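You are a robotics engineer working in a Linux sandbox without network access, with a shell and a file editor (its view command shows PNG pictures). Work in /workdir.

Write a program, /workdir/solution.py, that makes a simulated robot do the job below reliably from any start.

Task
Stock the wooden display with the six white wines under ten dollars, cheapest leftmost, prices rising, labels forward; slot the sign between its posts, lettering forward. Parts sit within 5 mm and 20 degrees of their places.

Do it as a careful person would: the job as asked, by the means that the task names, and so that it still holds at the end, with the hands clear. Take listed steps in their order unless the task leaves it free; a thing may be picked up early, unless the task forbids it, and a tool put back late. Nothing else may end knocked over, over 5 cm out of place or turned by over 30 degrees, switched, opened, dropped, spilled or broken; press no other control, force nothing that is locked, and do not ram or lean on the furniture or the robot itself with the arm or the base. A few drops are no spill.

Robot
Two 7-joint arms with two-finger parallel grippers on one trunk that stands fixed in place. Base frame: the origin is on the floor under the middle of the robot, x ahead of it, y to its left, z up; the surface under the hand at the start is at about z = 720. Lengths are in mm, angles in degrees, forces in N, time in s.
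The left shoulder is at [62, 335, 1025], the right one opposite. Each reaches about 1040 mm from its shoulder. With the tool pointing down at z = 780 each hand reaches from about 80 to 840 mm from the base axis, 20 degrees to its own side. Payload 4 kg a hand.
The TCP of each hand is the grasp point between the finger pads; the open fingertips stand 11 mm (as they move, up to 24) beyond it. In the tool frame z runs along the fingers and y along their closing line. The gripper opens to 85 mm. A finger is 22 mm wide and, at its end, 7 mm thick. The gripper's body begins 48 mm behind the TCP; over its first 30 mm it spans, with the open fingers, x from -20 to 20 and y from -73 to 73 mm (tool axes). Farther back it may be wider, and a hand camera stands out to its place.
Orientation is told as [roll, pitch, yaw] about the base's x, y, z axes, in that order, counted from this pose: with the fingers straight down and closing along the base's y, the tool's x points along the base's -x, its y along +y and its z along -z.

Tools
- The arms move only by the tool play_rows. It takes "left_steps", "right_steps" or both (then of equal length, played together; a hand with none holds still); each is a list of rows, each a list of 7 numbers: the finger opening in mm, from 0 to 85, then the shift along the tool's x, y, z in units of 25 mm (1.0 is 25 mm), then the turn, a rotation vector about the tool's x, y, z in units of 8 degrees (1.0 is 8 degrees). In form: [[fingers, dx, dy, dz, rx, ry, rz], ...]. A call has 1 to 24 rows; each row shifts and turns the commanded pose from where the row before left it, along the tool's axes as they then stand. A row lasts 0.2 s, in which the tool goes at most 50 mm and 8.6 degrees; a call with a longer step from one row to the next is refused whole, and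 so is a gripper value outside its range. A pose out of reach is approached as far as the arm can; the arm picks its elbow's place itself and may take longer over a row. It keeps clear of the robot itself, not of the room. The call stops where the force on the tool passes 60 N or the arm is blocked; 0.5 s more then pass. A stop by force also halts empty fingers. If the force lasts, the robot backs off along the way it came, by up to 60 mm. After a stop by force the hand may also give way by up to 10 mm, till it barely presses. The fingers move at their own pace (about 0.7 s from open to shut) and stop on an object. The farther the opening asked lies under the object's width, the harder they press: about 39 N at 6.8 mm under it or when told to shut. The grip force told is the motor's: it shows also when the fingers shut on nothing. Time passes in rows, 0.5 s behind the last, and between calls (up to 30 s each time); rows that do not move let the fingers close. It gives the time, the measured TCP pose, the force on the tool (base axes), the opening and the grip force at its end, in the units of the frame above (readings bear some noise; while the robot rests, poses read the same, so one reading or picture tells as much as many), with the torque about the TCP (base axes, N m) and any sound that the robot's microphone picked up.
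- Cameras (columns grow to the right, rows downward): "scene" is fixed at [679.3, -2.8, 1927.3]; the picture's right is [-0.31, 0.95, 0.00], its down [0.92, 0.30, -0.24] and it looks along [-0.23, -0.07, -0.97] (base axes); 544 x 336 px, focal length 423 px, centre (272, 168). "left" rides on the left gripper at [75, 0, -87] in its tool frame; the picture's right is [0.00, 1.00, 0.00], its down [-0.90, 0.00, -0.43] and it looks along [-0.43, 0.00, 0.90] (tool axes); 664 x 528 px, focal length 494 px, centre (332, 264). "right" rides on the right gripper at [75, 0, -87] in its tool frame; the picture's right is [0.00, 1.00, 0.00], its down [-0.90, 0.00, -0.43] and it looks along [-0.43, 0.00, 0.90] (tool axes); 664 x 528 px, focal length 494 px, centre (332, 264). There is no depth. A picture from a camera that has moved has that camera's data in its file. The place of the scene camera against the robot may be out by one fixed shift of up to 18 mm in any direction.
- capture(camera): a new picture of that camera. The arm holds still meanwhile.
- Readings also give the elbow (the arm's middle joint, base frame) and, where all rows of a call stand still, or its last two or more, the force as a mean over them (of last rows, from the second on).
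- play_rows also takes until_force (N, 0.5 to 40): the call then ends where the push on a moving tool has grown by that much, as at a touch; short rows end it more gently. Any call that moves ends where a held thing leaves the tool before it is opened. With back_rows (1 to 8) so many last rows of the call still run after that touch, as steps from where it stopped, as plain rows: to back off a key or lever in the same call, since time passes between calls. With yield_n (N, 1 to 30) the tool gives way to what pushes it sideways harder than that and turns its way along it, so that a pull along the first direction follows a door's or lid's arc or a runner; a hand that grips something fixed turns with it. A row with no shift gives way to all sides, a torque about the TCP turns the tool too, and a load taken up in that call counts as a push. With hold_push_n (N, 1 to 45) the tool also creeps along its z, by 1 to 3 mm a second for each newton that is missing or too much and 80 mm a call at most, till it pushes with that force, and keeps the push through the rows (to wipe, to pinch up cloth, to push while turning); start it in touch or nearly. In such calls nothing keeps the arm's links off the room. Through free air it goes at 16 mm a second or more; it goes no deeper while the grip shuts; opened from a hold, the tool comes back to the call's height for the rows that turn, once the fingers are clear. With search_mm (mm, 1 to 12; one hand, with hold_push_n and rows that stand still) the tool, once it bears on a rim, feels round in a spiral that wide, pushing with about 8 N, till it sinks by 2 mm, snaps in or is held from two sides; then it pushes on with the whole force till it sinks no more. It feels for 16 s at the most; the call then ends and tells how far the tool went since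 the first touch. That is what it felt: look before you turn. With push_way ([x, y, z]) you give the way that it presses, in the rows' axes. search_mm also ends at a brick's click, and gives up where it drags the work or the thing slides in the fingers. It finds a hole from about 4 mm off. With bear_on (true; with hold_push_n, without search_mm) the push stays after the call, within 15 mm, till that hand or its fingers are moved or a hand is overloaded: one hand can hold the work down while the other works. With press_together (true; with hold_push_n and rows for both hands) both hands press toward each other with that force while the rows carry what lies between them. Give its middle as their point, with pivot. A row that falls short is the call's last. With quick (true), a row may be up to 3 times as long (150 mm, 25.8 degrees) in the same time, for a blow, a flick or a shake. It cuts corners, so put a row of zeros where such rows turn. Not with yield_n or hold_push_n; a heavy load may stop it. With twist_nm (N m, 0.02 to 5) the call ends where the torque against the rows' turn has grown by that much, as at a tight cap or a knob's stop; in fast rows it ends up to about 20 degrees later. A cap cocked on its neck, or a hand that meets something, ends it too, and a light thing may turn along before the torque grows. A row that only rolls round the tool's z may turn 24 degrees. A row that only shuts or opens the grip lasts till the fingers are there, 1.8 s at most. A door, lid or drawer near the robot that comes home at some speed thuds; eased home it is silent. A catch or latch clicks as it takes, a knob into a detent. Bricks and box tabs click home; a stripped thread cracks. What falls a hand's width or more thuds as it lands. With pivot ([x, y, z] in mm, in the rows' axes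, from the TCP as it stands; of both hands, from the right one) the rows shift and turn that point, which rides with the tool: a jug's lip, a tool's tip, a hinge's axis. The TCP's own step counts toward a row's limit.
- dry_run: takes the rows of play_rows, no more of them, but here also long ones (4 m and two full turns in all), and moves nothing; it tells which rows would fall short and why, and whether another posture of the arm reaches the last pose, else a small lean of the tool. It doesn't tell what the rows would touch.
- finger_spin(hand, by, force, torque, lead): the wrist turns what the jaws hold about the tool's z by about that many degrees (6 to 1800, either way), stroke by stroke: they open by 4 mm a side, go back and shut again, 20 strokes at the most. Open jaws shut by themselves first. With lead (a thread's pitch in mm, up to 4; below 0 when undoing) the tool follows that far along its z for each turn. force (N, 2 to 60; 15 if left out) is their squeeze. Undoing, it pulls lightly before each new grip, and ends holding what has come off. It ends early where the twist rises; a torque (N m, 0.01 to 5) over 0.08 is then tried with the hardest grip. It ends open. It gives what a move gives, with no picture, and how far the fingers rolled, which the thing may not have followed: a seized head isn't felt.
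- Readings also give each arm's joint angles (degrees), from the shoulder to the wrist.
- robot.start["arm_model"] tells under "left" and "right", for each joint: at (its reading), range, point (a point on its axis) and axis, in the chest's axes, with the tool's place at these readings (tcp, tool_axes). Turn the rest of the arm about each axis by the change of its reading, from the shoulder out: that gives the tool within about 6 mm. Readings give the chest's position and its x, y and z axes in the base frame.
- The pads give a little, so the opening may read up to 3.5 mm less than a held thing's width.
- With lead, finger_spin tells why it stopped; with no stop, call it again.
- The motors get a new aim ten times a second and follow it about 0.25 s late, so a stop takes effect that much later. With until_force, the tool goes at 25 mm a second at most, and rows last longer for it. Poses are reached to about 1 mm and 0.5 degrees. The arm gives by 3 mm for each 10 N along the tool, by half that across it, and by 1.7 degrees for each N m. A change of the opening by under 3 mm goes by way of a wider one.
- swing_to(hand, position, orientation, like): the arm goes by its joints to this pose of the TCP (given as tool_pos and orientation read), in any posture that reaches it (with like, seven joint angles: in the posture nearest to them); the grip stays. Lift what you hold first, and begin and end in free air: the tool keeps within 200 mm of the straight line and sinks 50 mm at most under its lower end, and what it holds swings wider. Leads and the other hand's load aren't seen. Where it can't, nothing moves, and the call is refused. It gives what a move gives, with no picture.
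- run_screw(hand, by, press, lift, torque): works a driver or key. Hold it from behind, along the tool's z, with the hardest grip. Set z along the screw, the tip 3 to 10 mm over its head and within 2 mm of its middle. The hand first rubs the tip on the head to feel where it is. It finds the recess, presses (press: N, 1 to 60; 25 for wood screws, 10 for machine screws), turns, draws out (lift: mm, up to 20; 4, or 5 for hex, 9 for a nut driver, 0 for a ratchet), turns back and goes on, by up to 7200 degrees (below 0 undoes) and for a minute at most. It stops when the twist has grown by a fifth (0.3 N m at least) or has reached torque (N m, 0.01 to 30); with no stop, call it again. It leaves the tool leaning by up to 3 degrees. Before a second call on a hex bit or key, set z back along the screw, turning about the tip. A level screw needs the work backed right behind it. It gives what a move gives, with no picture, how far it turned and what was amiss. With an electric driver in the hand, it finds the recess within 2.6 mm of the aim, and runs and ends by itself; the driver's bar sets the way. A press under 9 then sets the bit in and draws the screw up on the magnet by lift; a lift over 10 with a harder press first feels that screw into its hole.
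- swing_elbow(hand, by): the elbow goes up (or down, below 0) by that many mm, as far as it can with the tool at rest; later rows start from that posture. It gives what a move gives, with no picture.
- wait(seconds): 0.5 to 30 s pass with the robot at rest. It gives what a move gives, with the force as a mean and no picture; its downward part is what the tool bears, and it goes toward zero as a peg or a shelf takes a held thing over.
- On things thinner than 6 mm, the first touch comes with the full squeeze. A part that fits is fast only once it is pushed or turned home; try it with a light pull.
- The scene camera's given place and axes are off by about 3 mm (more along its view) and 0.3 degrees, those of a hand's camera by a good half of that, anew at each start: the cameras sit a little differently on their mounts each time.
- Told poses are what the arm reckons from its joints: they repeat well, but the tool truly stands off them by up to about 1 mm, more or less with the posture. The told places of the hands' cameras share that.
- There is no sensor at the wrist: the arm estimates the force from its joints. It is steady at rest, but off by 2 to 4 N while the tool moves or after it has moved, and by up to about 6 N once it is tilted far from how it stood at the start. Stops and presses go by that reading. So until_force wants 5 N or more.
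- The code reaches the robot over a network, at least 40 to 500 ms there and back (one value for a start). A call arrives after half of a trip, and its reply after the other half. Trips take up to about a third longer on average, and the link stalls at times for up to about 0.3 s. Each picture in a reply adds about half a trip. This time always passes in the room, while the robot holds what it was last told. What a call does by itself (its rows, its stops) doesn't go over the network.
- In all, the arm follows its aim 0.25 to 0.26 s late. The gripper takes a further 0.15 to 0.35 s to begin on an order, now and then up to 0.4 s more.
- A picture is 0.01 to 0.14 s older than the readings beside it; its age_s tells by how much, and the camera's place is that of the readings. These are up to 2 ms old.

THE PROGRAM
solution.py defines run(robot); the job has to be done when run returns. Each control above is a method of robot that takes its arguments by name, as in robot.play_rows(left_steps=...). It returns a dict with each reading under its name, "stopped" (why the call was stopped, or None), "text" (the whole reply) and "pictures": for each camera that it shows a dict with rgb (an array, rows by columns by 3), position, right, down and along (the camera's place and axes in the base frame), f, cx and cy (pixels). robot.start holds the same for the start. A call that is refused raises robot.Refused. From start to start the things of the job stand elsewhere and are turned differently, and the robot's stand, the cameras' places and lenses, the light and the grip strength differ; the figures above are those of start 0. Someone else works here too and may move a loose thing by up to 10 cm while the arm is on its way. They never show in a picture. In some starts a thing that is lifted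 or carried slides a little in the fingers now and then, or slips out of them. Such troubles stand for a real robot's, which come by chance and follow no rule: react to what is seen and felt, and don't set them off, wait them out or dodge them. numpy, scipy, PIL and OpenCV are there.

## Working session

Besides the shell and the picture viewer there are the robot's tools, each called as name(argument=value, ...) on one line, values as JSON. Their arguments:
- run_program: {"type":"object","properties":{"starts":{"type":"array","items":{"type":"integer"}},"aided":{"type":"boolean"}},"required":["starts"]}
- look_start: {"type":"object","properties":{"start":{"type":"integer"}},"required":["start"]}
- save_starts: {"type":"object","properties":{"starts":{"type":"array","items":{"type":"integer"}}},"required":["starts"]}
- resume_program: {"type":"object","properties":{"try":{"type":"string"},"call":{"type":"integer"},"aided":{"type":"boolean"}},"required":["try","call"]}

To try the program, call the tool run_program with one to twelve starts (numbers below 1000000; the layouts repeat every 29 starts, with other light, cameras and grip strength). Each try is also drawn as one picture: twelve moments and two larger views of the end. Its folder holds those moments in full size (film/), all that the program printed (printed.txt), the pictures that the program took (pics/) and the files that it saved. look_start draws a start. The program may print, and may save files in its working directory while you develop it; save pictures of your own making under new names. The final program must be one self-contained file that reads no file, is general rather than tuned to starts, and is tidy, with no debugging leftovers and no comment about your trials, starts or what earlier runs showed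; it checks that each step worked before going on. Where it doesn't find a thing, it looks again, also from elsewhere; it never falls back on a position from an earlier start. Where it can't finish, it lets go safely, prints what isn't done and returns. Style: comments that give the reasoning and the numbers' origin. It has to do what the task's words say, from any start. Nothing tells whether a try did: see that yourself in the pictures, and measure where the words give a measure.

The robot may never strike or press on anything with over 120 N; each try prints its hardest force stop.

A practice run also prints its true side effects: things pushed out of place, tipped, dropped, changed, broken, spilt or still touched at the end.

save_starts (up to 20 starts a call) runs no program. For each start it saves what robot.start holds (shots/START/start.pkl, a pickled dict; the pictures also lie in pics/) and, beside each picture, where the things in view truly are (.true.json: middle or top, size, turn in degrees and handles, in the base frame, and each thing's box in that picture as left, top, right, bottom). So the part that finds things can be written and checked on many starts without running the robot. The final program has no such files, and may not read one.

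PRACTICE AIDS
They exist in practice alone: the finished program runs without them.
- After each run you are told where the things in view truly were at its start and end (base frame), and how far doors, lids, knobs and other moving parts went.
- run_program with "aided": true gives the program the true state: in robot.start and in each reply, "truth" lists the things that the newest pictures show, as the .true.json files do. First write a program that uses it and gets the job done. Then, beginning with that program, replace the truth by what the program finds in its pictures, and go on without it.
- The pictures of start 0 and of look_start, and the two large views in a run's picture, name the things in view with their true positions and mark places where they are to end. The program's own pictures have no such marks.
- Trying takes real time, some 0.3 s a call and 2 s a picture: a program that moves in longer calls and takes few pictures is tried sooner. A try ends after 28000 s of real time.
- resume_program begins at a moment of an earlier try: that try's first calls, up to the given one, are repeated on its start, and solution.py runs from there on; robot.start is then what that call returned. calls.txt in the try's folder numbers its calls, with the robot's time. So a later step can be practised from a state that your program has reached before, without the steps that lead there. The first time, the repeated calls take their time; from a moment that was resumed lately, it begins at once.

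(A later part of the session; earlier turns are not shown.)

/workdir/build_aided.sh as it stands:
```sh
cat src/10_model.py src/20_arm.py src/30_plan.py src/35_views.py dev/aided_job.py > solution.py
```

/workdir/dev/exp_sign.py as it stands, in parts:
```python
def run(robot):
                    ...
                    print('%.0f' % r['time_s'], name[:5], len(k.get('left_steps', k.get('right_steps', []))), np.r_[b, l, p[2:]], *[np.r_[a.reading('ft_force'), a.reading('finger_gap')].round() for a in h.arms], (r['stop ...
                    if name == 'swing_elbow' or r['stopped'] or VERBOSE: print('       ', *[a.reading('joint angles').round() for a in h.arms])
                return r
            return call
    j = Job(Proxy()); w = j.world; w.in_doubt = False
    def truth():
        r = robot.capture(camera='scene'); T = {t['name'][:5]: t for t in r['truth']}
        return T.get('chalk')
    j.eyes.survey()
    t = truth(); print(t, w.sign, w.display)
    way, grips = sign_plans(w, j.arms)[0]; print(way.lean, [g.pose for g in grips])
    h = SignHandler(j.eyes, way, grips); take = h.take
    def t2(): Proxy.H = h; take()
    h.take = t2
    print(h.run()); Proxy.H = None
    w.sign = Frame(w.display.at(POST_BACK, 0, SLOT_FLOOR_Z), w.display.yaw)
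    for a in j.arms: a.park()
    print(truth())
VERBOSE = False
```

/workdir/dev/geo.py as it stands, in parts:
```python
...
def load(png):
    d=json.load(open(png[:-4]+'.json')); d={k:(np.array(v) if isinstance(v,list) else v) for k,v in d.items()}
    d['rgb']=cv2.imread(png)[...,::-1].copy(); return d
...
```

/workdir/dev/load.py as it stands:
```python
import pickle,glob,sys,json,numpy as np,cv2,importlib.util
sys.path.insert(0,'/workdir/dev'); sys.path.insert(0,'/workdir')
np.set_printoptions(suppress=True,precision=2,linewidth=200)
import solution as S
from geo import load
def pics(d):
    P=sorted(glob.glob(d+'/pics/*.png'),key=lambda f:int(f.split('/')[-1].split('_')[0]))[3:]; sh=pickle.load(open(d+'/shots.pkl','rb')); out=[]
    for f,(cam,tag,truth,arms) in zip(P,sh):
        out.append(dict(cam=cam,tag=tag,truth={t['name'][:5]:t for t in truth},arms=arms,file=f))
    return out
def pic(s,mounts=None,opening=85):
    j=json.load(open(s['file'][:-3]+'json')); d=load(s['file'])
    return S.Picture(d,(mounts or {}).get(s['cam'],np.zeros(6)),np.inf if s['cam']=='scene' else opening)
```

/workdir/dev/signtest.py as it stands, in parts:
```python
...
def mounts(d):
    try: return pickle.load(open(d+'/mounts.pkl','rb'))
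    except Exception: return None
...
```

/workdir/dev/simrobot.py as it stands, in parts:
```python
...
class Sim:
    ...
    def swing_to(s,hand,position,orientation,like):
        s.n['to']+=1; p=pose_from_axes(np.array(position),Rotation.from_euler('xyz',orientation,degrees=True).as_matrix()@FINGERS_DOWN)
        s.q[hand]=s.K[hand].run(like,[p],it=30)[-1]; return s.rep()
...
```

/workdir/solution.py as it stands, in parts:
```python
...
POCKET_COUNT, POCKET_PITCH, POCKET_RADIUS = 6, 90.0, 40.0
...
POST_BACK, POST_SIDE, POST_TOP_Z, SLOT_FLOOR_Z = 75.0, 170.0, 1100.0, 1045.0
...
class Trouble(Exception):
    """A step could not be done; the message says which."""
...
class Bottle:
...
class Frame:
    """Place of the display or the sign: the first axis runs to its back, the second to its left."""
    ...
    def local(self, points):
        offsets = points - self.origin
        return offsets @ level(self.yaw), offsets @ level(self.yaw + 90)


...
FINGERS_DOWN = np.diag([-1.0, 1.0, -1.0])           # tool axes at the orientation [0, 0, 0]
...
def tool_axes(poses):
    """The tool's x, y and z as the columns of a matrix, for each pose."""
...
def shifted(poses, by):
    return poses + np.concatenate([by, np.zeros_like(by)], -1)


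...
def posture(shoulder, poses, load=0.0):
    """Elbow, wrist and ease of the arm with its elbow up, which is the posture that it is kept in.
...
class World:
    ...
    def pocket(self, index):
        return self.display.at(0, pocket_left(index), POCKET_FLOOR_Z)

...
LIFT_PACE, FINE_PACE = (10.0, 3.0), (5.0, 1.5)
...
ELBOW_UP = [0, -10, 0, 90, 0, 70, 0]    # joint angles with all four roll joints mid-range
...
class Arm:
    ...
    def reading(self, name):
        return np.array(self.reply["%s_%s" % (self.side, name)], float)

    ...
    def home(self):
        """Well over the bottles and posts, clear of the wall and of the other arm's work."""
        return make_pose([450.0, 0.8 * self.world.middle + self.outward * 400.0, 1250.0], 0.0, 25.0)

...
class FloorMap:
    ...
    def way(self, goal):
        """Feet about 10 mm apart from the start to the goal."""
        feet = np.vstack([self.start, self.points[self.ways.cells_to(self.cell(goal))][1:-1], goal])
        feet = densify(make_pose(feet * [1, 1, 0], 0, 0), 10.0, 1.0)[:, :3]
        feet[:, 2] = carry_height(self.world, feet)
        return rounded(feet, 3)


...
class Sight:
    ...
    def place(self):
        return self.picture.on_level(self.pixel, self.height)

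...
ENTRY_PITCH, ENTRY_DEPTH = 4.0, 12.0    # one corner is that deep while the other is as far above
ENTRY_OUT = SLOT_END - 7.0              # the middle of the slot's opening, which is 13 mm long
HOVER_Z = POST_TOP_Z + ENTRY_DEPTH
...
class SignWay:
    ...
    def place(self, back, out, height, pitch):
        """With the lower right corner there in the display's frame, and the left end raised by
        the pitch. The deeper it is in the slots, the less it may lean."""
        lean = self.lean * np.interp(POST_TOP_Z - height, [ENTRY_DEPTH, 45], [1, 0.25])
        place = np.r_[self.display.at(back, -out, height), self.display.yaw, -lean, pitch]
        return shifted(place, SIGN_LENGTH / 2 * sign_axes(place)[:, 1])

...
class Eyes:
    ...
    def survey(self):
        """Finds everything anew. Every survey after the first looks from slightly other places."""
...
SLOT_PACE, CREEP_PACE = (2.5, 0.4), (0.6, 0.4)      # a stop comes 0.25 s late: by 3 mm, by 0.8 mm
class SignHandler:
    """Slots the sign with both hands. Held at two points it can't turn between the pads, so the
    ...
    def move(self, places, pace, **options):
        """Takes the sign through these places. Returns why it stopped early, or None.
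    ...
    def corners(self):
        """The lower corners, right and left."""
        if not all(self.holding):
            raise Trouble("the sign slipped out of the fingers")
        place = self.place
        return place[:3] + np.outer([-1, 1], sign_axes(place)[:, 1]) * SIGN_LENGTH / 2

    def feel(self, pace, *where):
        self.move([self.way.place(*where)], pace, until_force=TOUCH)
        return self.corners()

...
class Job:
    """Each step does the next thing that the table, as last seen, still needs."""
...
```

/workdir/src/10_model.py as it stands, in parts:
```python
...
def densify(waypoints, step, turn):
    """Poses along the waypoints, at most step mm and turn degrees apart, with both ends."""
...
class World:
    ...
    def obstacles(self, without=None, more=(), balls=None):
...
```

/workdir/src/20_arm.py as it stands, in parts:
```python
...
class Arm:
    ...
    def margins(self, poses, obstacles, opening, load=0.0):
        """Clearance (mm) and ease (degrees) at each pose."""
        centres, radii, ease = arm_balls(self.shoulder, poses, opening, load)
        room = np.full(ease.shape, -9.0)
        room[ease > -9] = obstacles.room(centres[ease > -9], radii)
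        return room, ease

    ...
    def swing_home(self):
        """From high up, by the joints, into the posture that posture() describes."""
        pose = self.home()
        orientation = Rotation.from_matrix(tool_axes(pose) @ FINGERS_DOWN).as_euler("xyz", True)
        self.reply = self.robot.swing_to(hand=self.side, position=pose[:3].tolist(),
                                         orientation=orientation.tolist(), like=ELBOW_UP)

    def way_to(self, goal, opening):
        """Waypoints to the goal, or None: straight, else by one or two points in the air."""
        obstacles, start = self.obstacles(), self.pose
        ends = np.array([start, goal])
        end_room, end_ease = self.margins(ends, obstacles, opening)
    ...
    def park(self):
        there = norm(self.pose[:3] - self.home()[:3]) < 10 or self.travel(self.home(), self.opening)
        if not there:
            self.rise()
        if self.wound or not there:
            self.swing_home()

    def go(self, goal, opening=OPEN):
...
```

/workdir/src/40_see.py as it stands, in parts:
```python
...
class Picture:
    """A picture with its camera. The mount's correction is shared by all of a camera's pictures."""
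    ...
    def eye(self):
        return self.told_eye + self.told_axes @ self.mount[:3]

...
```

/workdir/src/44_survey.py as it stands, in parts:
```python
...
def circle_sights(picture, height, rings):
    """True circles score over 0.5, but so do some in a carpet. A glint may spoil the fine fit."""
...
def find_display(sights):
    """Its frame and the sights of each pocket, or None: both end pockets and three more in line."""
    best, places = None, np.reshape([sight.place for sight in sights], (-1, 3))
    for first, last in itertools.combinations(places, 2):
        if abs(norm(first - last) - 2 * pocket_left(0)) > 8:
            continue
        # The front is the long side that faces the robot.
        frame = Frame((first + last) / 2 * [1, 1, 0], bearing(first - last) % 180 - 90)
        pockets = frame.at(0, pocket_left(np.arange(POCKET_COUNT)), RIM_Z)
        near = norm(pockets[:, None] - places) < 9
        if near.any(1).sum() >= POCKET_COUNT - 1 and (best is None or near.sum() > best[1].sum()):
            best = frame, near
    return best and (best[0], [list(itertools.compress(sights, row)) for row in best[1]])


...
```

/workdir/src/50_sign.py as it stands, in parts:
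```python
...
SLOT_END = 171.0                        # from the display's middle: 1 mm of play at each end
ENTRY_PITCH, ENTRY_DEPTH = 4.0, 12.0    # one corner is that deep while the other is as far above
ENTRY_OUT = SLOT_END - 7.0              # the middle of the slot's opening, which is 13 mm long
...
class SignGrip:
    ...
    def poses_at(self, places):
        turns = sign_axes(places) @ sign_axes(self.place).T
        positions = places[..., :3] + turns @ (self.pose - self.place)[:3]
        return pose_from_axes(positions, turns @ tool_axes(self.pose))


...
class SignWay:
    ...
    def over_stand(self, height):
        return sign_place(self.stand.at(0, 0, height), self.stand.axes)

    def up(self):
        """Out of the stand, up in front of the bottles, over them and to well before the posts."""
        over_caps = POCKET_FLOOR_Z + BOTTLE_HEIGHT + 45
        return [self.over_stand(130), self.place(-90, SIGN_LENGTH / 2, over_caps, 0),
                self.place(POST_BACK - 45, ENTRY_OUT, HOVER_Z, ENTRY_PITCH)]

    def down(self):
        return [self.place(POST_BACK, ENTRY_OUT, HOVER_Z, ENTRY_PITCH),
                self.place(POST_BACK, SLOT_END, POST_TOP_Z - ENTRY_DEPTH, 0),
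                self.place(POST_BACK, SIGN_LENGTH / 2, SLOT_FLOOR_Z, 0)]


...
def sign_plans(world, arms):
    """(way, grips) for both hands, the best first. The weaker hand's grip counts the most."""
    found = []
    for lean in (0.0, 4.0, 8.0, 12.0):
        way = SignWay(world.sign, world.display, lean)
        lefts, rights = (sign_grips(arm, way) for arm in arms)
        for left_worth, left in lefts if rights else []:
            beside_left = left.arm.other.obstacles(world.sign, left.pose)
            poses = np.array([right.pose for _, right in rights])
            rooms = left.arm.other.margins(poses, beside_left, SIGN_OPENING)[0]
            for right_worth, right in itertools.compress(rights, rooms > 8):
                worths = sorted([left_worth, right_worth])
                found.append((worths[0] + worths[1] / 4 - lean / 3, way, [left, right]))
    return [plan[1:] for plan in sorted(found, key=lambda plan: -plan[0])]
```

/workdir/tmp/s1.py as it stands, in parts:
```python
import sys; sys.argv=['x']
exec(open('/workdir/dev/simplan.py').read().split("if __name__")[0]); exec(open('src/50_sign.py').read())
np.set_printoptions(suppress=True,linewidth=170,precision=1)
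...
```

```bash
cd /workdir && tail -24 runs/025_start8/calls.txt; cat > dev/exp_swing.py <<'EOF'

def run(robot):
    import pickle
    np.set_printoptions(suppress=True, precision=1, linewidth=220)
    robot.start['arm_model'] = pickle.load(open('/workdir/shots/2/start.pkl','rb'))['arm_model']
    print(robot.start['arm_model']['right']['range'])
    j = Job(robot); w = j.world
    for a in j.arms: print(a.side, a.pose, a.reading('joint angles'), a.reading('elbow'), posture(a.shoulder, a.pose))
    a = j.arms[1]
    w.display = Frame(np.array([525., 65, 0]), 0.)
    print(a.home())
    for dz, dy, dx in ((0, 0, 0), (0, 0, 0), (0, -100, 0), (0, 0, 100), (80, 0, 0), (0, 0, 0)):
        pose = shifted(a.home(), np.array([dx, dy, dz], float))
        o = Rotation.from_matrix(tool_axes(pose) @ FINGERS_DOWN).as_euler("xyz", True)
        try:
            a.reply = robot.swing_to(hand=a.side, position=pose[:3].tolist(), orientation=o.tolist(), like=ELBOW_UP); print('ok', a.reading('joint angles'))
        except robot.Refused as e: print(dx, dy, dz, e)
EOF
cat src/*.py dev/exp_swing.py > solution.py
```

```text
274 562.4 s play_rows
275 562.8 s capture
276 565.8 s play_rows
277 568.0 s play_rows
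278 569.3 s play_rows
279 569.7 s capture
280 572.0 s play_rows
281 572.5 s capture
282 574.7 s play_rows
283 575.2 s capture
284 577.4 s play_rows
285 578.9 s play_rows
286 579.4 s capture
287 582.8 s play_rows
288 583.2 s capture
289 585.1 s play_rows
290 585.5 s capture
291 588.5 s play_rows
292 590.8 s swing_elbow
293 592.7 s play_rows
294 593.1 s capture
295 595.2 s play_rows
296 595.6 s capture
297 597.4 s play_rows
```

resume_program(try="025_start8", call=297)

```text
start 8: the program ran to its end; ended at 610 s after 6 calls; force stops 0; side effects: none; picture: runs/026_start8/film.png
truly, at the start (base frame, mm): pinot gris bottle middle [454.0, 421.0, 868.0], turned -43.0 degrees; riesling bottle middle [490.0, -309.0, 868.0], turned 50.0 degrees; chenin blanc bottle middle [706.0, -280.0, 868.0], turned -2.0 degrees; chardonnay bottle middle [433.0, 159.0, 868.0], turned 167.0 degrees; sauvignon blanc bottle middle [334.0, 301.0, 868.0], turned 104.0 degrees; viognier bottle middle [335.0, -326.0, 868.0], turned 86.0 degrees; chalkboard sign middle [315.0, 65.0, 773.0], turned -90.0 degrees; muscadet bottle middle [289.0, -183.0, 868.0], turned -114.0 degrees
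truly, at the end (base frame, mm): pinot gris bottle middle [520.0, 290.0, 886.0], turned -90.0 degrees; riesling bottle middle [520.0, 199.0, 886.0], turned -89.0 degrees; chenin blanc bottle middle [519.0, 108.0, 886.0], turned -90.0 degrees; chardonnay bottle middle [519.0, 19.0, 886.0], turned -93.0 degrees; sauvignon blanc bottle middle [519.0, -71.0, 886.0], turned -90.0 degrees; viognier bottle middle [519.0, -161.0, 886.0], turned -90.0 degrees; chalkboard sign middle [315.0, 65.0, 773.0], turned -90.0 degrees; semillon bottle middle [480.0, 552.0, 868.0], turned -60.0 degrees; merlot bottle middle [289.0, 443.0, 868.0], turned -76.0 degrees
[[-175.0, 175.0], [-126.0, 126.0], [-175.0, 175.0], [2.0, 145.0], [-175.0, 175.0], [-117.0, 117.0], [-175.0, 175.0]]
left [ 450.1  400.7 1249.6    0.1   25.    -0. ] [22.4 -6.5 31.9 79.5 -0.7 81.4  9.9] [  21.   353.  1443.1] (array([  26.4,  325.9, 1444. ]), array([ 319.3,  400.5, 1530.1]), np.float64(31.37486195551014))
right [ 351.5 -438.  1299.6   14.8   25.7   -0. ] [ -6.7 -11.2  24.   73.8 -13.8  97.9  41.7] [ -19.  -326.9 1438.1] (array([   6.8, -289.7, 1439.7]), array([ 221.7, -472.3, 1578.5]), np.float64(12.883066095248836))
[ 450. -348. 1250.    0.   25.    0.]
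ok [-1.4 -5.9  2.3 79.9 -1.4 80.9  3.6]
ok [-1.5 -6.   2.4 79.9 -1.4 80.9  3.7]
ok [-9.  -3.  14.7 77.3 -9.3 82.5 23.1]
ok [11.8  8.  18.7 65.8 -5.1 82.   5.8]
ok [13.6 -1.6 16.9 59.7 -0.8 96.8  3. ]
ok [ 0.2 -5.9  4.  79.9 -1.5 81.   3.7]
```

```bash
cd /workdir && cat > tmp/fd.py <<'EOF'
import sys; sys.path.insert(0,'/workdir/dev')
from load import *
F=sorted(glob.glob('/workdir/runs/025_start8/pics/*right.png'),key=lambda f:int(f.split('/')[-1].split('_')[0]))[-8:]; pk=[]
for f in F:
    p=S.Picture(load(f),np.zeros(6),85); r=[s for s in S.circle_sights(p,S.RIM_Z,S.POCKET_RINGS) if s.clean]; pk+=r; d=S.find_display(pk)
    print(f[-14:],p.eye.round(),len(r),d and (d[0],[len(g) for g in d[1]]))
EOF
python tmp/fd.py
```

```text
/324_right.png [ 470. -129. 1392.] 1 None
/326_right.png [ 319.  -63. 1491.] 5 None
/329_right.png [ 520. -150. 1371.] 1 None
/331_right.png [ 590. -239. 1492.] 28 None
/333_right.png [ 569. -360. 1491.] 24 None
/337_right.png [ 368. -451. 1492.] 31 None
/339_right.png [ 381. -430. 1411.] 18 (Frame(origin=array([ 423.87, -584.5 ,    0.  ]), yaw=np.float64(89.47086838647562)), [1, 1, 1, 1, 1, 1])
```

```bash
cd /workdir && python - <<'EOF'
def sub(f,a,b):
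    s=open(f).read(); assert s.count(a)==1,(f,a,s.count(a)); open(f,'w').write(s.replace(a,b))
sub('src/44_survey.py','''    """Its frame and the sights of each pocket, or None: both end pockets and three more in line."""''','''    """Its frame and the sights of each pocket, or None: both end pockets and three more in line.
    Three must show in two pictures, as a row of rings in the carpet may fit in any one."""''')
sub('src/44_survey.py','''        if near.any(1).sum() >= POCKET_COUNT - 1 and (best is None or near.sum() > best[1].sum()):
''','''        counts = np.sort(near.sum(1))
        if counts[1] >= 1 and counts[-3] >= 2 and (best is None or near.sum() > best[1].sum()):
''')
sub('src/20_arm.py','''        self.reply = self.robot.swing_to(hand=self.side, position=pose[:3].tolist(),
                                         orientation=orientation.tolist(), like=ELBOW_UP)
''','''        try:
            self.reply = self.robot.swing_to(hand=self.side, position=pose[:3].tolist(),
                                             orientation=orientation.tolist(), like=ELBOW_UP)
        except self.robot.Refused:
            return False
        return not self.reply["stopped"]
''')
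sub('src/20_arm.py','''        if self.wound or not there:
            self.swing_home()
''','''        if (self.wound or not there) and not self.swing_home() and not there:
            raise Trouble("the %s arm finds no way out" % self.side)
''')
s=open('dev/exp_sign.py').read()
s=s.replace('''    j.eyes.survey()
''','''    import re
    line = [l for l in open('/workdir/runs/%s/log.txt' % RUN) if 'SURVEY' in l][1]
    dx, dy, dyaw, sx, sy, syaw = map(float, re.findall(r'-?\\d+\\.?\\d*', line.split('display')[1])[:6])
    for k, m in pickle.load(open('/workdir/runs/%s/mounts.pkl' % RUN, 'rb')).items(): j.eyes.mounts[k][:] = m
    w.display = Frame(np.array([dx + ERR[0], dy + ERR[1], 0]), dyaw + ERR[2]); w.sign = Frame(np.array([sx, sy, 726.]), syaw)
    for (x, y), f in [((-20, 378), -166), ((-20, -248), 156), ((-20, -506), 140), ((171, 487), -150)]: w.bottles.append(Bottle(np.array([sx + x, sy + y, 720.]), f))
    for i in range(6): w.bottles.append(Bottle(w.pocket(i), 180.))
''')
s+="RUN = '023_start8'\nERR = (0, 0, 0)\n"
open('dev/exp_sign.py','w').write(s)
EOF
cat src/*.py dev/exp_sign.py > solution.py; python -m py_compile solution.py; grep SURVEY runs/023_start8/log.txt
```

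```text
[45 81] SURVEY display [524.   62.8] 0.00 sign [314.   63.3] 0.01 10
[276 566] SURVEY display [524.   62.8] 0.00 sign [314.1  63.2] 0.12 10
[344 717] SURVEY display [524.   62.8] 0.00 sign [314.2  61.9] -0.12 10
[438 883] SURVEY display [524.   62.8] 0.00 sign [314.2  62.3] 0.12 9
```

resume_program(try="023_start8", call=276, aided=true)

```text
start 8: the program crashed; ended at 678 s after 46 calls; force stops 0; side effects: none; picture: runs/027_start8/film.png
truly, at the start (base frame, mm): pinot gris bottle middle [454.0, 421.0, 868.0], turned -43.0 degrees; riesling bottle middle [490.0, -309.0, 868.0], turned 50.0 degrees; chenin blanc bottle middle [706.0, -280.0, 868.0], turned -2.0 degrees; chardonnay bottle middle [433.0, 159.0, 868.0], turned 167.0 degrees; sauvignon blanc bottle middle [334.0, 301.0, 868.0], turned 104.0 degrees; viognier bottle middle [335.0, -326.0, 868.0], turned 86.0 degrees; chalkboard sign middle [315.0, 65.0, 773.0], turned -90.0 degrees; muscadet bottle middle [289.0, -183.0, 868.0], turned -114.0 degrees
truly, at the end (base frame, mm): pinot gris bottle middle [520.0, 290.0, 886.0], turned -90.0 degrees; riesling bottle middle [520.0, 199.0, 886.0], turned -89.0 degrees; chenin blanc bottle middle [519.0, 108.0, 886.0], turned -90.0 degrees; chardonnay bottle middle [519.0, 19.0, 886.0], turned -93.0 degrees; sauvignon blanc bottle middle [519.0, -71.0, 886.0], turned -90.0 degrees; viognier bottle middle [519.0, -161.0, 886.0], turned -90.0 degrees; chalkboard sign middle [315.0, 64.0, 773.0], turned -90.0 degrees; muscadet bottle middle [289.0, -183.0, 868.0], turned -114.0 degrees; merlot bottle middle [289.0, 443.0, 868.0], turned -76.0 degrees; gamay bottle middle [290.0, -441.0, 868.0], turned -130.0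 degrees; semillon bottle middle [480.0, 552.0, 868.0], turned -60.0 degrees
 [  74.     4.9 1096.2    0.2  -12.2    2.5] [ 3. -3.  0.  6.] [3. 0. 1. 6.] stopped in row 7 (left hand): the force on the tool changed 
        [31. 26. 22. 50. -6. 94. 77.] [ 15.  29. -19.  49.   4.  86.  61.]
650 play_ 4 [  74.1    5.6 1111.1   -0.6  -11.6    0.2] [ 2. -0. -1.  6.] [-2.  2. -2.  6.] 
651 play_ 3 [  77.4    5.7 1123.7    0.1  -11.8    4. ] [ 2. -0. -3.  6.] [-2.  2. -2.  6.] 
654 play_ 10 [  78.8    4.1 1107.7    0.2  -12.2    3. ] [ 1. -3. -2.  6.] [-3.  1. -1.  6.] stopped in row 10 (right hand): the force on the tool change
        [31. 27. 21. 46. -5. 97. 76.] [ 14.  30. -20.  46.   3.  88.  62.]
656 play_ 2 [  80.7    4.5 1111.6   -0.1  -11.8    0.1] [ 0. -0. -1.  6.] [-3.  1. -1.  6.] 
657 play_ 4 [  68.     5.7 1123.9    0.   -12.2    4. ] [ 2. -1. -2.  6.] [-2.  1. -0.  6.] 
660 play_ 10 [  67.6    4.5 1107.6    0.1  -12.     3. ] [ 0.  0. -2.  6.] [-3.  1. -1.  6.] stopped in row 9 (right hand): the force on the tool changed
        [32. 26. 21. 47. -4. 97. 76.] [ 13.  28. -20.  50.   2.  86.  62.]
662 play_ 2 [  69.4    4.4 1111.9    0.2  -11.9    0. ] [ 2. -1. -1.  6.] [-2.  0. -3.  6.] 
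665 play_ 14 [-144.6    2.3  977.2   -0.    -5.4    0. ] [ 1.  1. -1.  6.] [-2. -3.  0.  6.] 
669 play_ 12 [-210.4    1.3  756.     0.1    0.1    0.4] [ 3.  4. -1.  6.] [-2. -3.  0.  6.] 
671 play_ 7 [-210.3    0.7  743.2    0.1    0.1    0.4] [ 0.  3. -1.  6.] [-2. -2. -2.  6.] stopped in row 5 (left hand): the force on the tool changed 
        [ 41.  22.  10. 131.  -9.  28.  67.] [ 23.  27. -21. 126.   1.  21.  47.]
672 play_ 2 [-210.     1.1  743.4    0.2    0.1    0.3] [-1.  0. -0. 40.] [-2. -0. -2.  6.] 
674 play_ 4 [-209.9   26.9  788.5    0.2   -0.1   18.8] [-1. -0. -1. 40.] [-2. -1. -2.  6.] 
676 play_ 2 [-209.2   26.5  788.2    0.3   -0.2   18.5] [-1.  0. -1. 40.] [-0. -1.  0. 40.] 
678 play_ 4 [-209.2   -6.3  817.6    0.4    0.     0.5] [-1.  0. -1. 40.] [-0.  1. -2. 40.] 
Traceback (most recent call last):
  File "solution.py", line 1968, in run
    print(h.run()); Proxy.H = None
          ~~~~~^^
  File "solution.py", line 1785, in run
    self.slot()
    ~~~~~~~~~^^
  File "solution.py", line 1767, in slot
    raise Trouble("the sign doesn't go into its slots")
<run_path>.Trouble: the sign doesn't go into its slots
```

```bash
cd /workdir && head -42 runs/027_start8/printed.txt | cut -c1-170
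```

```text
{'name': 'chalkboard sign', 'centre': [315.0, 65.0, 773.0], 'size': [340.0, 6.0, 95.0], 'yaw': -90.0, 'tilt': 0, 'foot_top_z': [726.0, 821.0]} Frame(origin=array([314.1, 
12.0 [array([313.9, 163.2, 809. , -89.9,   0. ,   0. ]), array([314.4, -56.8, 809. ,  90.1,  12. ,   0. ])]
589 play_ 4 [-209.4  -32.8  763.6    0.3   -0.2  -17.2] [-2.  1. -0. 40.] [ 1. -1.  0. 40.] 
593 play_ 4 [-210.5   -0.4  725.7    0.1    0.1    0.1] [-2.  1.  0. 40.] [ 1. -0.  0. 40.] 
595 play_ 2 [-210.3   -0.6  725.8    0.2    0.1    0.1] [-1.  1.  0.  6.] [ 1.  0. -0.  6.] 
599 play_ 13 [-150.5    0.2  965.5   -0.1   -4.5    0. ] [-1.  2. -2.  6.] [ 0. -2. -2.  6.] 
602 play_ 13 [  26.8    6.5 1124.     0.2  -12.     4. ] [-2. -2. -1.  6.] [-1.  3. -2.  6.] 
605 play_ 10 [  73.     5.9 1123.6   -0.1  -12.     4.2] [-2. -3. -2.  6.] [ 1.  2. -0.  6.] 
608 play_ 10 [  73.1    5.7 1100.8    0.2  -12.3    3.8] [-2. -2.  0.  6.] [2. 3. 1. 6.] 
612 play_ 21 [  73.     1.8 1100.     0.3  -12.3    3.9] [-1.  2. -1.  6.] [2. 3. 0. 6.] stopped in row 14 (right hand): the force on the tool change
        [34. 27. 25. 48. -5. 96. 76.] [ 12.  28. -20.  52.   1.  84.  64.]
613 play_ 2 [  73.5    1.8 1099.7    0.1  -12.2    3.8] [ 1. -0. -1.  6.] [4. 0. 1. 6.] 
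616 play_ 10 [  73.8    2.3 1096.3    0.4  -12.2    2.4] [ 0. -0. -1.  6.] [ 3.  0. -1.  6.] stopped in row 7 (left hand): the force on the tool changed 
        [33. 26. 24. 50. -6. 94. 77.] [ 14.  28. -20.  50.   3.  85.  62.]
617 play_ 4 [  73.8    3.2 1111.5   -0.7  -11.4    0.2] [ 0. -2. -1.  6.] [ 0.  0. -2.  6.] 
619 play_ 3 [  76.1    5.3 1124.1    0.1  -12.2    3.7] [ 0. -2. -2.  6.] [-1.  3. -1.  6.] 
622 play_ 10 [  74.4    5.5 1100.4   -0.   -11.9    3.9] [ 0. -0.  0.  6.] [-2.  2.  3.  6.] 
626 play_ 20 [  74.3    3.6 1100.6    0.   -11.9    4.1] [-1.  2.  0.  6.] [-1.  0.  0.  6.] stopped in row 12 (left hand): the force on the tool changed
        [33. 28. 24. 47. -5. 97. 76.] [ 13.  28. -20.  50.   2.  85.  63.]
627 play_ 1 [  74.5    3.5 1099.3   -0.1  -11.9    3.7] [-1.  0.  1.  6.] [-2. -1.  2.  6.] 
629 play_ 10 [  75.2    4.  1096.     0.   -11.7    2.5] [-2. -1. -1.  6.] [-2.  0. -0.  6.] stopped in row 7 (left hand): the force on the tool changed 
        [32. 27. 23. 49. -7. 94. 77.] [ 15.  29. -19.  48.   4.  87.  61.]
631 play_ 4 [  77.5    4.7 1111.3    0.   -12.4    0.2] [ 1. -4. -0.  6.] [-1.  3. -1.  6.] 
632 play_ 3 [  70.2    5.7 1124.    -0.1  -12.1    4.1] [-1. -3.  0.  6.] [ 0.  2. -2.  6.] 
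635 play_ 10 [  70.4    4.  1108.8    0.2  -12.2    2.7] [-2.  0. -2.  6.] [-1.  1.  1.  6.] stopped in row 9 (right hand): the force on the tool changed
        [32. 26. 23. 47. -6. 97. 76.] [ 14.  28. -20.  48.   3.  87.  62.]
637 play_ 2 [  72.     4.7 1111.9    0.   -11.5    0.4] [-1.  0. -1.  6.] [ 0. -1. -2.  6.] 
638 play_ 3 [  72.2    5.5 1123.6   -0.1  -12.2    3.9] [-1.  1. -2.  6.] [-0.  0. -1.  6.] 
641 play_ 10 [  73.6    5.8 1100.3    0.3  -12.3    3.7] [ 0. -1. -2.  6.] [-2.  2.  2.  6.] 
644 play_ 21 [  73.2    4.4 1100.6    0.3  -12.     4.1] [ 0.  0. -1.  6.] [0. 1. 2. 6.] stopped in row 9 (right hand): the force on the tool changed
        [32. 27. 22. 47. -4. 96. 76.] [ 13.  28. -20.  51.   2.  84.  62.]
645 play_ 1 [  73.6    4.3 1099.4    0.2  -12.3    3.6] [ 0. -2. -0.  6.] [3. 1. 3. 6.] 
648 play_ 10 [  74.     4.9 1096.2    0.2  -12.2    2.5] [ 3. -3.  0.  6.] [3. 0. 1. 6.] stopped in row 7 (left hand): the force on the tool changed 
        [31. 26. 22. 50. -6. 94. 77.] [ 15.  29. -19.  49.   4.  86.  61.]
650 play_ 4 [  74.1    5.6 1111.1   -0.6  -11.6    0.2] [ 2. -0. -1.  6.] [-2.  2. -2.  6.] 
651 play_ 3 [  77.4    5.7 1123.7    0.1  -11.8    4. ] [ 2. -0. -3.  6.] [-2.  2. -2.  6.] 
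654 play_ 10 [  78.8    4.1 1107.7    0.2  -12.2    3. ] [ 1. -3. -2.  6.] [-3.  1. -1.  6.] stopped in row 10 (right hand): the force on the tool change
        [31. 27. 21. 46. -5. 97. 76.] [ 14.  30. -20.  46.   3.  88.  62.]
656 play_ 2 [  80.7    4.5 1111.6   -0.1  -11.8    0.1] [ 0. -0. -1.  6.] [-3.  1. -1.  6.] 
657 play_ 4 [  68.     5.7 1123.9    0.   -12.2    4. ] [ 2. -1. -2.  6.] [-2.  1. -0.  6.] 
660 play_ 10 [  67.6    4.5 1107.6    0.1  -12.     3. ] [ 0.  0. -2.  6.] [-3.  1. -1.  6.] stopped in row 9 (right hand): the force on the tool changed
        [32. 26. 21. 47. -4. 97. 76.] [ 13.  28. -20.  50.   2.  86.  62.]
```

```bash
cd /workdir && cat > dev/exp_sign2.py <<'EOF'

def try_slots(self, back):
    inside = POST_TOP_Z - ENTRY_DEPTH
    self.feel(FINE_PACE, back, ENTRY_OUT, HOVER_Z, ENTRY_PITCH)
    self.move([self.way.place(back, ENTRY_OUT, inside, ENTRY_PITCH)], SLOT_PACE, until_force=11)
    f0 = sum(a.reading('ft_force') for a in self.arms)
    for out in np.arange(165.5, 176, 1.5):
        self.move([self.way.place(back, out, inside, ENTRY_PITCH)], SLOT_PACE)
        f = sum(a.reading('ft_force') for a in self.arms) - f0
        print('   out', out, np.array(self.way.display.local(self.corners()[0])), f)
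        if f[1] > 14: break
    out = -self.way.display.local(self.corners()[0])[1] - 1
    self.move([self.way.place(back, out, inside, ENTRY_PITCH)], SLOT_PACE)
    self.move([self.way.place(back, out, inside, 0)], SLOT_PACE, until_force=11)
    if self.corners()[1, 2] > inside + 6: return False
    self.move([self.way.place(POST_BACK, out, POST_TOP_Z - 45, 0)], SLOT_PACE, until_force=11)
    self.move([self.way.place(POST_BACK, out, SLOT_FLOOR_Z - 3, 0)], SLOT_PACE, until_force=11)
    return self.corners()[:, 2].max() < SLOT_FLOOR_Z + 4
SignHandler.try_slots = try_slots
EOF
cat src/*.py dev/exp_sign.py dev/exp_sign2.py > solution.py; python -m py_compile solution.py
```

```text
(no output)
```

resume_program(try="023_start8", call=276, aided=true)

```text
start 8: the program crashed; ended at 739 s after 87 calls; force stops 0; side effects: none; picture: runs/028_start8/film.png
truly, at the start (base frame, mm): pinot gris bottle middle [454.0, 421.0, 868.0], turned -43.0 degrees; riesling bottle middle [490.0, -309.0, 868.0], turned 50.0 degrees; chenin blanc bottle middle [706.0, -280.0, 868.0], turned -2.0 degrees; chardonnay bottle middle [433.0, 159.0, 868.0], turned 167.0 degrees; sauvignon blanc bottle middle [334.0, 301.0, 868.0], turned 104.0 degrees; viognier bottle middle [335.0, -326.0, 868.0], turned 86.0 degrees; chalkboard sign middle [315.0, 65.0, 773.0], turned -90.0 degrees; muscadet bottle middle [289.0, -183.0, 868.0], turned -114.0 degrees
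truly, at the end (base frame, mm): pinot gris bottle middle [520.0, 290.0, 886.0], turned -90.0 degrees; riesling bottle middle [520.0, 199.0, 886.0], turned -89.0 degrees; chenin blanc bottle middle [519.0, 108.0, 886.0], turned -90.0 degrees; chardonnay bottle middle [519.0, 19.0, 886.0], turned -93.0 degrees; sauvignon blanc bottle middle [519.0, -71.0, 886.0], turned -90.0 degrees; viognier bottle middle [519.0, -161.0, 886.0], turned -90.0 degrees; chalkboard sign middle [315.0, 66.0, 773.0], turned -90.0 degrees; muscadet bottle middle [289.0, -183.0, 868.0], turned -114.0 degrees; merlot bottle middle [289.0, 443.0, 868.0], turned -76.0 degrees; gamay bottle middle [290.0, -441.0, 868.0], turned -130.0 degrees; semillon bottle middle [480.0, 552.0, 868.0], turned -60.0 degrees
[  69.7 -165.7] [ 0.3  0.9 -1.3]
711 play_ 1 [  67.6    3.  1099.8   -0.   -12.     4.1] [-1. -1. -2.  6.] [-1.  2. -1.  6.] 
   out 167.0 [  70.1 -166.6] [-0.6  2.  -1.4]
712 play_ 1 [  67.7    0.7 1099.8   -0.1  -12.     4. ] [-1. -1. -2.  6.] [-0.  2. -1.  6.] 
   out 168.5 [  69.9 -168.9] [ 0.4  2.5 -2.2]
713 play_ 1 [  67.2    0.3 1099.2    0.   -12.     4. ] [-0. -1. -2.  6.] [-0.  2. -2.  6.] 
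   out 170.0 [  69.9 -169.3] [ 0.8  2.1 -2.4]
714 play_ 1 [  67.6   -2.6 1099.4    0.1  -12.     4. ] [-1. -1. -2.  6.] [-1.  2. -2.  6.] 
   out 171.5 [  70.3 -172.1] [-0.6  1.9 -2.5]
716 play_ 1 [  67.9   -3.3 1099.9   -0.1  -12.     4.1] [-2. -2. -2.  6.] [-0.  2. -2.  6.] 
   out 173.0 [  70.  -172.8] [-1.1  1.8 -3. ]
717 play_ 1 [  67.4   -4.4 1099.8    0.   -12.     4. ] [-1. -1. -2.  6.] [-0.  3. -2.  6.] 
   out 174.5 [  69.9 -174. ] [-0.4  2.6 -3. ]
718 play_ 1 [  66.9   -3.9 1099.2    0.2  -12.     3.8] [-0. -2. -1.  6.] [-0.  2. -1.  6.] 
721 play_ 10 [  69.5   -1.4 1095.3   -0.   -12.4    2.5] [0. 0. 0. 6.] [-1. -1. -1.  6.] stopped in row 9 (left hand): the force on the tool changed 
        [33. 26. 18. 50.  1. 95. 72.] [  8.  26. -22.  56.  -2.  81.  65.]
722 play_ 4 [  70.3   -2.6 1111.    -0.2  -11.7   -0.1] [-1.  1. -2.  6.] [ 0. -2. -1.  6.] 
726 play_ 14 [-144.5    0.4  977.1    0.2   -5.7    0.2] [-0.  4. -1.  6.] [ 1. -4.  1.  6.] 
730 play_ 12 [-211.3    1.5  756.6    0.     0.3    0.2] [-0.  4. -1.  6.] [ 2. -5.  0.  6.] 
732 play_ 7 [-210.     0.6  724.7    0.1   -0.     0.3] [-0.  4.  3.  6.] [-0. -3.  1.  6.] 
734 play_ 2 [-208.9    0.9  723.5   -0.    -0.     0.1] [ 0.  0.  1. 40.] [ 1. -0. -2.  6.] 
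736 play_ 4 [-209.1   25.6  769.2    0.1   -0.1   19.2] [-1.  0.  0. 40.] [ 1.  0. -1.  6.] 
737 play_ 2 [-208.9   25.3  769.3    0.1   -0.2   18.8] [-0.  0.  0. 40.] [ 0.  0.  0. 40.] 
739 play_ 4 [-208.6  -10.1  798.     0.2   -0.2    0.5] [-1.  0. -0. 40.] [ 0. -0. -1. 40.] 
Traceback (most recent call last):
  File "solution.py", line 1968, in run
    print(h.run()); Proxy.H = None
          ~~~~~^^
  File "solution.py", line 1785, in run
    self.slot()
    ~~~~~~~~~^^
  File "solution.py", line 1767, in slot
    raise Trouble("the sign doesn't go into its slots")
<run_path>.Trouble: the sign doesn't go into its slots
```

```bash
cd /workdir && sed -n '7,52p' runs/028_start8/printed.txt | cut -c1-130; ls runs/028_start8/film; grep -A14 "^\[456" runs/023_start8/log.txt | tail -12 | cut -c1-170
```

```text
603 play_ 13 [  27.2    5.7 1123.6   -0.   -12.     4. ] [-1. -0. -1.  6.] [-1. -1. -2.  6.] 
606 play_ 10 [  72.2    5.1 1124.1   -0.2  -12.2    4.1] [-2. -0. -1.  6.] [ 0. -1.  0.  6.] 
609 play_ 10 [  73.2    5.4 1100.8    0.2  -12.2    3.7] [-0.  2.  1.  6.] [2. 0. 2. 6.] 
610 play_ 2 [  73.2    5.2 1100.7    0.2  -12.5    3.7] [-1.  5.  2.  6.] [5. 3. 4. 6.] 
   out 165.5 [  76.1 -164.5] [1.1 5.4 3.3]
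612 play_ 2 [  72.9    4.5 1101.1    0.3  -11.8    4. ] [-2.  6.  3.  6.] [6. 7. 5. 6.] 
   out 167.0 [  76.2 -165.1] [ 2.5 11.4  4.6]
613 play_ 2 [  73.1    3.9 1100.7    0.1  -12.4    4. ] [-2. 10.  5.  6.] [10. 10.  5.  6.] 
   out 168.5 [  76.  -165.7] [ 5.5 18.3  6.7]
614 play_ 1 [  73.2    3.3 1099.7    0.1  -12.1    3.7] [-2.  8.  4.  6.] [10. 10.  6.  6.] 
617 play_ 10 [  74.9    2.7 1094.5    0.2  -12.2    1.9] [0. 2. 2. 6.] [ 2. -0.  2.  6.] stopped in row 10 (left hand): the force 
        [33. 26. 24. 50. -6. 94. 77.] [ 14.  28. -20.  50.   3.  85.  62.]
619 play_ 4 [  75.8    3.  1111.8   -0.2  -12.1    0.4] [ 0.  0. -1.  6.] [-2.  0. -3.  6.] 
621 play_ 3 [  75.4    5.6 1123.2    0.1  -11.8    3.7] [-0.  0. -1.  6.] [-2.  2. -2.  6.] 
624 play_ 10 [  75.1    5.2 1101.2   -0.3  -12.1    3.8] [-1.  2.  1.  6.] [-2.  0.  3.  6.] 
625 play_ 1 [  74.5    4.9 1100.2   -0.   -12.2    3.6] [-1.  4.  2.  6.] [-3.  1.  4.  6.] 
   out 165.5 [  76.7 -164.8] [-1.7  2.3  1.5]
626 play_ 1 [  74.5    4.4 1100.7   -0.1  -12.     4. ] [-2.  6.  3.  6.] [-4.  2.  4.  6.] 
   out 167.0 [  76.6 -165.2] [-3.1  5.8  3.4]
627 play_ 2 [  74.5    3.8 1100.5    0.   -11.9    4. ] [-3.  9.  4.  6.] [-4.  5.  5.  6.] 
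   out 168.5 [  77.  -165.8] [-3.6 11.7  5.1]
629 play_ 2 [  74.7    2.6 1100.4   -0.1  -11.9    4.1] [-4. 13.  5.  6.] [-2. 10.  6.  6.] 
   out 170.0 [  76.9 -167. ] [-3.5 20.5  6.8]
630 play_ 1 [  74.8    2.1 1099.1   -0.   -11.8    3.8] [-4. 12.  5.  6.] [-4.  8.  7.  6.] 
633 play_ 10 [  76.3    1.5 1093.8   -0.1  -11.7    2. ] [-2.  1.  2.  6.] [-2.  1. -0.  6.] stopped in row 10 (left hand): the fo
        [32. 27. 23. 49. -6. 95. 76.] [ 13.  29. -20.  50.   2.  86.  62.]
634 play_ 4 [  78.3    2.3 1111.2    0.   -12.3    0.6] [-2. -0.  2.  6.] [-0. -1. -3.  6.] 
636 play_ 4 [  69.3    4.9 1124.7   -0.1  -12.     3.6] [-1. -1. -1.  6.] [ 1. -0. -1.  6.] 
639 play_ 11 [  70.7    3.6 1105.5    0.   -12.1    1.9] [-2.  2. -1.  6.] [ 0. -3. -1.  6.] stopped in row 11 (right hand): the f
        [33. 27. 23. 47. -4. 97. 76.] [ 12.  27. -21.  51.   0.  84.  63.]
642 play_ 6 [  70.2    1.9 1104.3    0.2  -12.4    1.9] [-2.  5. -1.  6.] [ 0.  1. 13.  6.] 
   out 165.5 [  72. -168.] [-0.2  6.  13.3]
644 play_ 6 [  70.2    0.6 1103.4    0.3  -12.5    2. ] [-1.  5. -2.  6.] [-0.  0. 24.  6.] 
   out 167.0 [  72.4 -169.3] [ 0.2  5.9 22.7]
646 play_ 6 [  71.1   -0.3 1102.     0.1  -12.3    2.5] [-1.  6. -3.  6.] [-0.  1. 29.  6.] 
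   out 168.5 [  72.9 -170.2] [-0.1  8.3 27.8]
648 play_ 4 [  70.7    0.3 1099.5    0.4  -12.1    3.8] [ 1.  8. -2.  6.] [ 2.  2. 30.  6.] 
   out 170.0 [  74.2 -169.3] [ 4.1  9.6 29.1]
649 play_ 2 [  70.5   -1.1 1100.2    0.1  -12.1    4.3] [ 1.  8. -3.  6.] [ 4.  3. 28.  6.] 
   out 171.5 [  73.5 -170.6] [ 5.6 11.  26.2]
650 play_ 1 [  70.8   -1.2 1099.8   -0.   -12.1    4.2] [-0. 10. -2.  6.] [ 5.  4. 27.  6.] 
   out 173.0 [  73.3 -170.7] [ 6.1 14.6 27.1]
651 play_ 1 [  70.3   -1.2 1099.4    0.1  -12.2    4. ] [ 0. 10. -2.  6.] [ 6.  3. 27.  6.] 
654 play_ 11 [  71.4   -1.2 1095.2   -0.   -12.     2.8] [-1. -1.  0.  6.] [-2. -1.  0.  6.] stopped in row 10 (left hand): the fo
        [36. 29. 23. 46.  1. 98. 73.] [  6.  26. -23.  58.  -5.  78.  67.]
656 play_ 4 [  73.3   -0.8 1111.    -0.1  -12.     0.2] [-0.  1. -1.  6.] [-2. -0. -3.  6.] 
00_563s.png
01_566s.png
02_566s.png
03_585s.png
04_617s.png
05_617s.png
06_650s.png
07_650s.png
08_685s.png
09_722s.png
10_722s.png
11_739s.png
[460 933]    watch [-0.   0.3  0.5]
[460 933]    corners [  74.7 -165.    75.1  174.3] [1089.8 1111.2] [-0.6  0.3 -1.3] grip [-43.5  -0.   70.7] [-0.1 -0.6 -0.1] [1089.0, 1207.0]
[462 936]    watch [ 0.  -0.5 -0. ]
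[462 936]    corners [  74.6 -169.    73.5  169.8] [1086.9 1115.3] [-0.6  4.6 -0.5] grip [-43.9  -0.   70.4] [ 0.1 -0.8  0.5] [1086.0, 1210.0]
[464 939]    watch [ 0.   1.5 -1. ]
[464 939]    corners [  75.2 -169.8   74.9  170.1] [1084.5 1091.3] [1.3 6.  0.5] grip [-43.2   0.   72.1] [-0.1 -1.1 -0.6] [1085.0, 1187.0]
[466 942]    watch [ 0.  -0.3 -0.5]
[466 942]    corners [  75.6 -170.4   74.7  169.6] [1064.2 1065.4] [1.4 6.6 1.6] grip [-43.7  -0.   72.4] [ 0.2 -1.8 -0.7] [1065.0, 1161.0]
[467 946]    stop try_slots stopped in row 5 (right hand): the force on the tool changed by as much as was asked; the commanded pose now l
[468 946]    watch [-0.   0.1  0.5]
[468 946]    corners [  74.7 -170.2   75.7  169.8] [1044.7 1044.1] [0.6 1.  0. ] grip [-43.4   0.   72. ] [ 0.2 -1.3 -1.1] [1045.0, 1140.0]
[468 946]    tried (75.0, 1.5) True
```

```bash
cd /workdir && cat > tmp/two4.py <<'EOF'
import sys,time,itertools; sys.path.insert(0,'/workdir/dev')
from load import *
if len(sys.argv)>1:
    S.ENTRY_DEPTH=float(sys.argv[1]); S.ENTRY_PITCH=S.ENTRY_DEPTH/3; S.HOVER_Z=1100+S.ENTRY_DEPTH
for sx,sy in [(315,-35),(315,15),(315,65),(315,165),(365,-85),(365,-35),(365,15),(365,65),(365,115),(415,-85),(415,-35)]:
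    class R: start=pickle.load(open('/workdir/shots/2/start.pkl','rb'))
    j=S.Job(R); w=j.world; w.in_doubt=False
    w.display=S.Frame(np.array([sx+210.,sy,0]),0.); w.sign=S.Frame(np.array([sx,sy,726.]),0.)
    for (x,y),f in [((-20,378),-166),((-20,-248),156),((-20,-506),140),((171,487),-150)]: w.bottles.append(S.Bottle(np.array([sx+x,sy+y,720.]),f))
    for i in range(6): w.bottles.append(S.Bottle(w.pocket(i),180.))
    P=S.sign_plans(w,j.arms); line=''
    for lean in (0,4,8,12):
        Q=[p for p in P if p[0].lean==lean]
        if not Q: line+=' | none'; continue
        way,G=Q[0]; places=S.densify([way.over_stand(0)]+way.up()+way.down(),20,5); line+=' |'
        for g in G:
            room,ease=g.arm.margins(g.poses_at(places),g.arm.obstacles(w.sign,g.arm.other.home()),40)
            line+=' %.0f/%.0f e%.0f@%d'%(g.pose[1]-sy,g.pose[4],ease.min(),ease.argmin())
    print(sx,sy,line)
EOF
python tmp/two4.py & python tmp/two4.py 8 > tmp/o8.txt; wait; echo; cat tmp/o8.txt
```

```text
315 -35  | 80/30 e2@0 -80/18 e2@0 | 80/24 e5@0 -100/9 e5@0 | 80/21 e7@0 -120/0 e8@0 | 120/12 e8@0 -100/0 e10@0
315 15  | 80/27 e-1@0 -80/21 e5@0 | 100/18 e2@28 -80/18 e7@0 | 100/12 e5@0 -120/3 e9@28 | 120/3 e8@0 -120/3 e12@0
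315 65  | 100/24 e-3@0 -40/30 e9@0 | 100/15 e-0@0 -80/21 e8@0 | 100/6 e4@0 -120/9 e12@28 | 100/0 e7@0 -120/12 e10@0
315 165  | none | 120/27 e-1@0 0/36 e0@28 | 120/27 e-1@0 -20/33 e10@0 | 120/27 e-1@0 -20/30 e8@0
365 -85  | none | 100/39 e0@28 -20/27 e8@28 | 120/33 e9@28 -20/21 e10@0 | 120/24 e10@28 -60/12 e11@0
365 -35  | none | 100/36 e2@28 -20/30 e8@28 | 80/33 e9@0 -60/21 e11@0 | 120/18 e10@28 -80/15 e12@0
365 15  | none | 120/33 e2@28 0/36 e9@28 | 80/27 e8@0 -80/21 e11@28 | 120/15 e10@0 -60/21 e13@0
365 65  | none | 120/33 e1@28 0/36 e-4@28 | 100/24 e6@0 -40/30 e11@28 | 120/9 e9@28 -60/24 e9@32
365 115  | none | none | 120/30 e6@0 0/36 e1@28 | 120/30 e6@0 0/36 e6@32
415 -85  | none | none | none | 80/42 e7@28 -20/33 e8@32
415 -35  | none | none | none | 100/36 e6@28 0/36 e5@32

315 -35  | 80/27 e3@0 -80/18 e2@0 | 100/18 e5@28 -100/9 e5@0 | 120/12 e8@0 -100/0 e9@28 | 120/12 e8@0 -100/0 e10@0
315 15  | 100/21 e0@28 -60/24 e5@0 | 100/15 e3@0 -100/12 e8@28 | 100/9 e7@0 -120/6 e10@0 | 120/0 e10@0 -120/3 e12@0
315 65  | 100/18 e-1@28 -60/27 e9@0 | 100/9 e2@28 -100/15 e8@29 | 100/0 e6@28 -120/12 e10@0 | 100/0 e7@0 -120/12 e10@0
315 165  | none | 120/27 e-1@0 0/36 e2@29 | 120/27 e-1@0 -20/30 e7@32 | 120/27 e-1@0 -20/30 e8@0
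365 -85  | 80/42 e-4@0 -20/33 e6@0 | 100/36 e6@0 -40/24 e8@0 | 120/30 e11@0 -40/15 e10@32 | 120/21 e12@0 -80/9 e10@32
365 -35  | 80/39 e-2@0 -20/33 e-0@29 | 100/33 e7@0 -20/30 e10@0 | 100/24 e10@28 -60/21 e11@0 | 120/18 e12@0 -80/15 e12@0
365 15  | none | 100/30 e6@0 -20/33 e10@29 | 100/21 e9@0 -60/24 e13@0 | 120/15 e10@0 -60/21 e13@0
365 65  | none | 120/30 e5@0 0/36 e0@29 | 120/18 e7@0 -40/30 e12@32 | 120/9 e9@0 -60/24 e9@32
365 115  | none | none | 120/30 e6@0 0/36 e1@32 | 120/30 e6@0 0/36 e6@32
415 -85  | none | none | 80/42 e-1@28 -20/33 e3@32 | 100/39 e9@32 0/36 e10@32
415 -35  | none | none | 100/39 e3@28 0/36 e-1@32 | 100/36 e10@32 0/36 e5@32
```

```bash
cd /workdir && python - <<'EOF'
def sub(f,a,b):
    s=open(f).read(); assert s.count(a)==1,(f,a,s.count(a)); open(f,'w').write(s.replace(a,b))
sub('src/50_sign.py','ENTRY_PITCH, ENTRY_DEPTH = 4.0, 12.0 ','ENTRY_PITCH, ENTRY_DEPTH = 2.7, 8.0  ')
sub('src/50_sign.py','- lean / 3, way','- 1.2 * lean, way')
EOF
cat > dev/exp_sign2.py <<'EOF'

def try_slots(self, back):
    inside = POST_TOP_Z - ENTRY_DEPTH
    F = lambda: sum(a.reading('ft_force') for a in self.arms)
    def show(tag):
        c = self.corners(); print('   ', tag, np.array(self.way.display.local(c)).T.ravel(), c[:, 2], F(), '%.1f' % self.place[4], flush=True)
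    self.feel(FINE_PACE, back, ENTRY_OUT, HOVER_Z, ENTRY_PITCH); show('hover')
    self.move([self.way.place(back, ENTRY_OUT, inside, ENTRY_PITCH)], SLOT_PACE, until_force=11); show('in')
    f0 = F()
    for out in np.arange(165.5, 176, 1.5):
        self.move([self.way.place(back, out, inside, ENTRY_PITCH)], SLOT_PACE); show(out)
        if (F() - f0)[1] > 14: break
    out = -self.way.display.local(self.corners()[0])[1] - 2
    self.move([self.way.place(back, out, inside, ENTRY_PITCH)], SLOT_PACE); show('back')
    self.move([self.way.place(back, out, inside, 0)], SLOT_PACE, until_force=11); show('level')
    if self.corners()[1, 2] > inside + 4: return False
    self.way.lean = 0
    self.move([self.way.place(POST_BACK, out, POST_TOP_Z - 30, 0)], SLOT_PACE, until_force=11); show('deep')
    for axis, sign in ((0, 1), (0, -1), (1, 1), (1, -1)):
        for k in range(1, 8):
            self.move([self.way.place(POST_BACK + k * sign * (axis == 0), out + k * sign * (axis == 1), POST_TOP_Z - 30, 0)], SLOT_PACE); show((axis, sign * k))
            if abs(F()[axis]) > 12: break
        self.move([self.way.place(POST_BACK, out, POST_TOP_Z - 30, 0)], SLOT_PACE); show('mid')
    self.move([self.way.place(POST_BACK, out, SLOT_FLOOR_Z - 3, 0)], SLOT_PACE, until_force=11); show('floor')
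    return self.corners()[:, 2].max() < SLOT_FLOOR_Z + 4
SignHandler.try_slots = try_slots
EOF
sed -i "s/def t2(): Proxy.H = h; take()/def t2(): Proxy.H = h if TRACE else None; take()/; s/^VERBOSE = False/VERBOSE = TRACE = False/" dev/exp_sign.py
cat src/*.py dev/exp_sign.py dev/exp_sign2.py > solution.py; python -m py_compile solution.py
```

```text
(no output)
```

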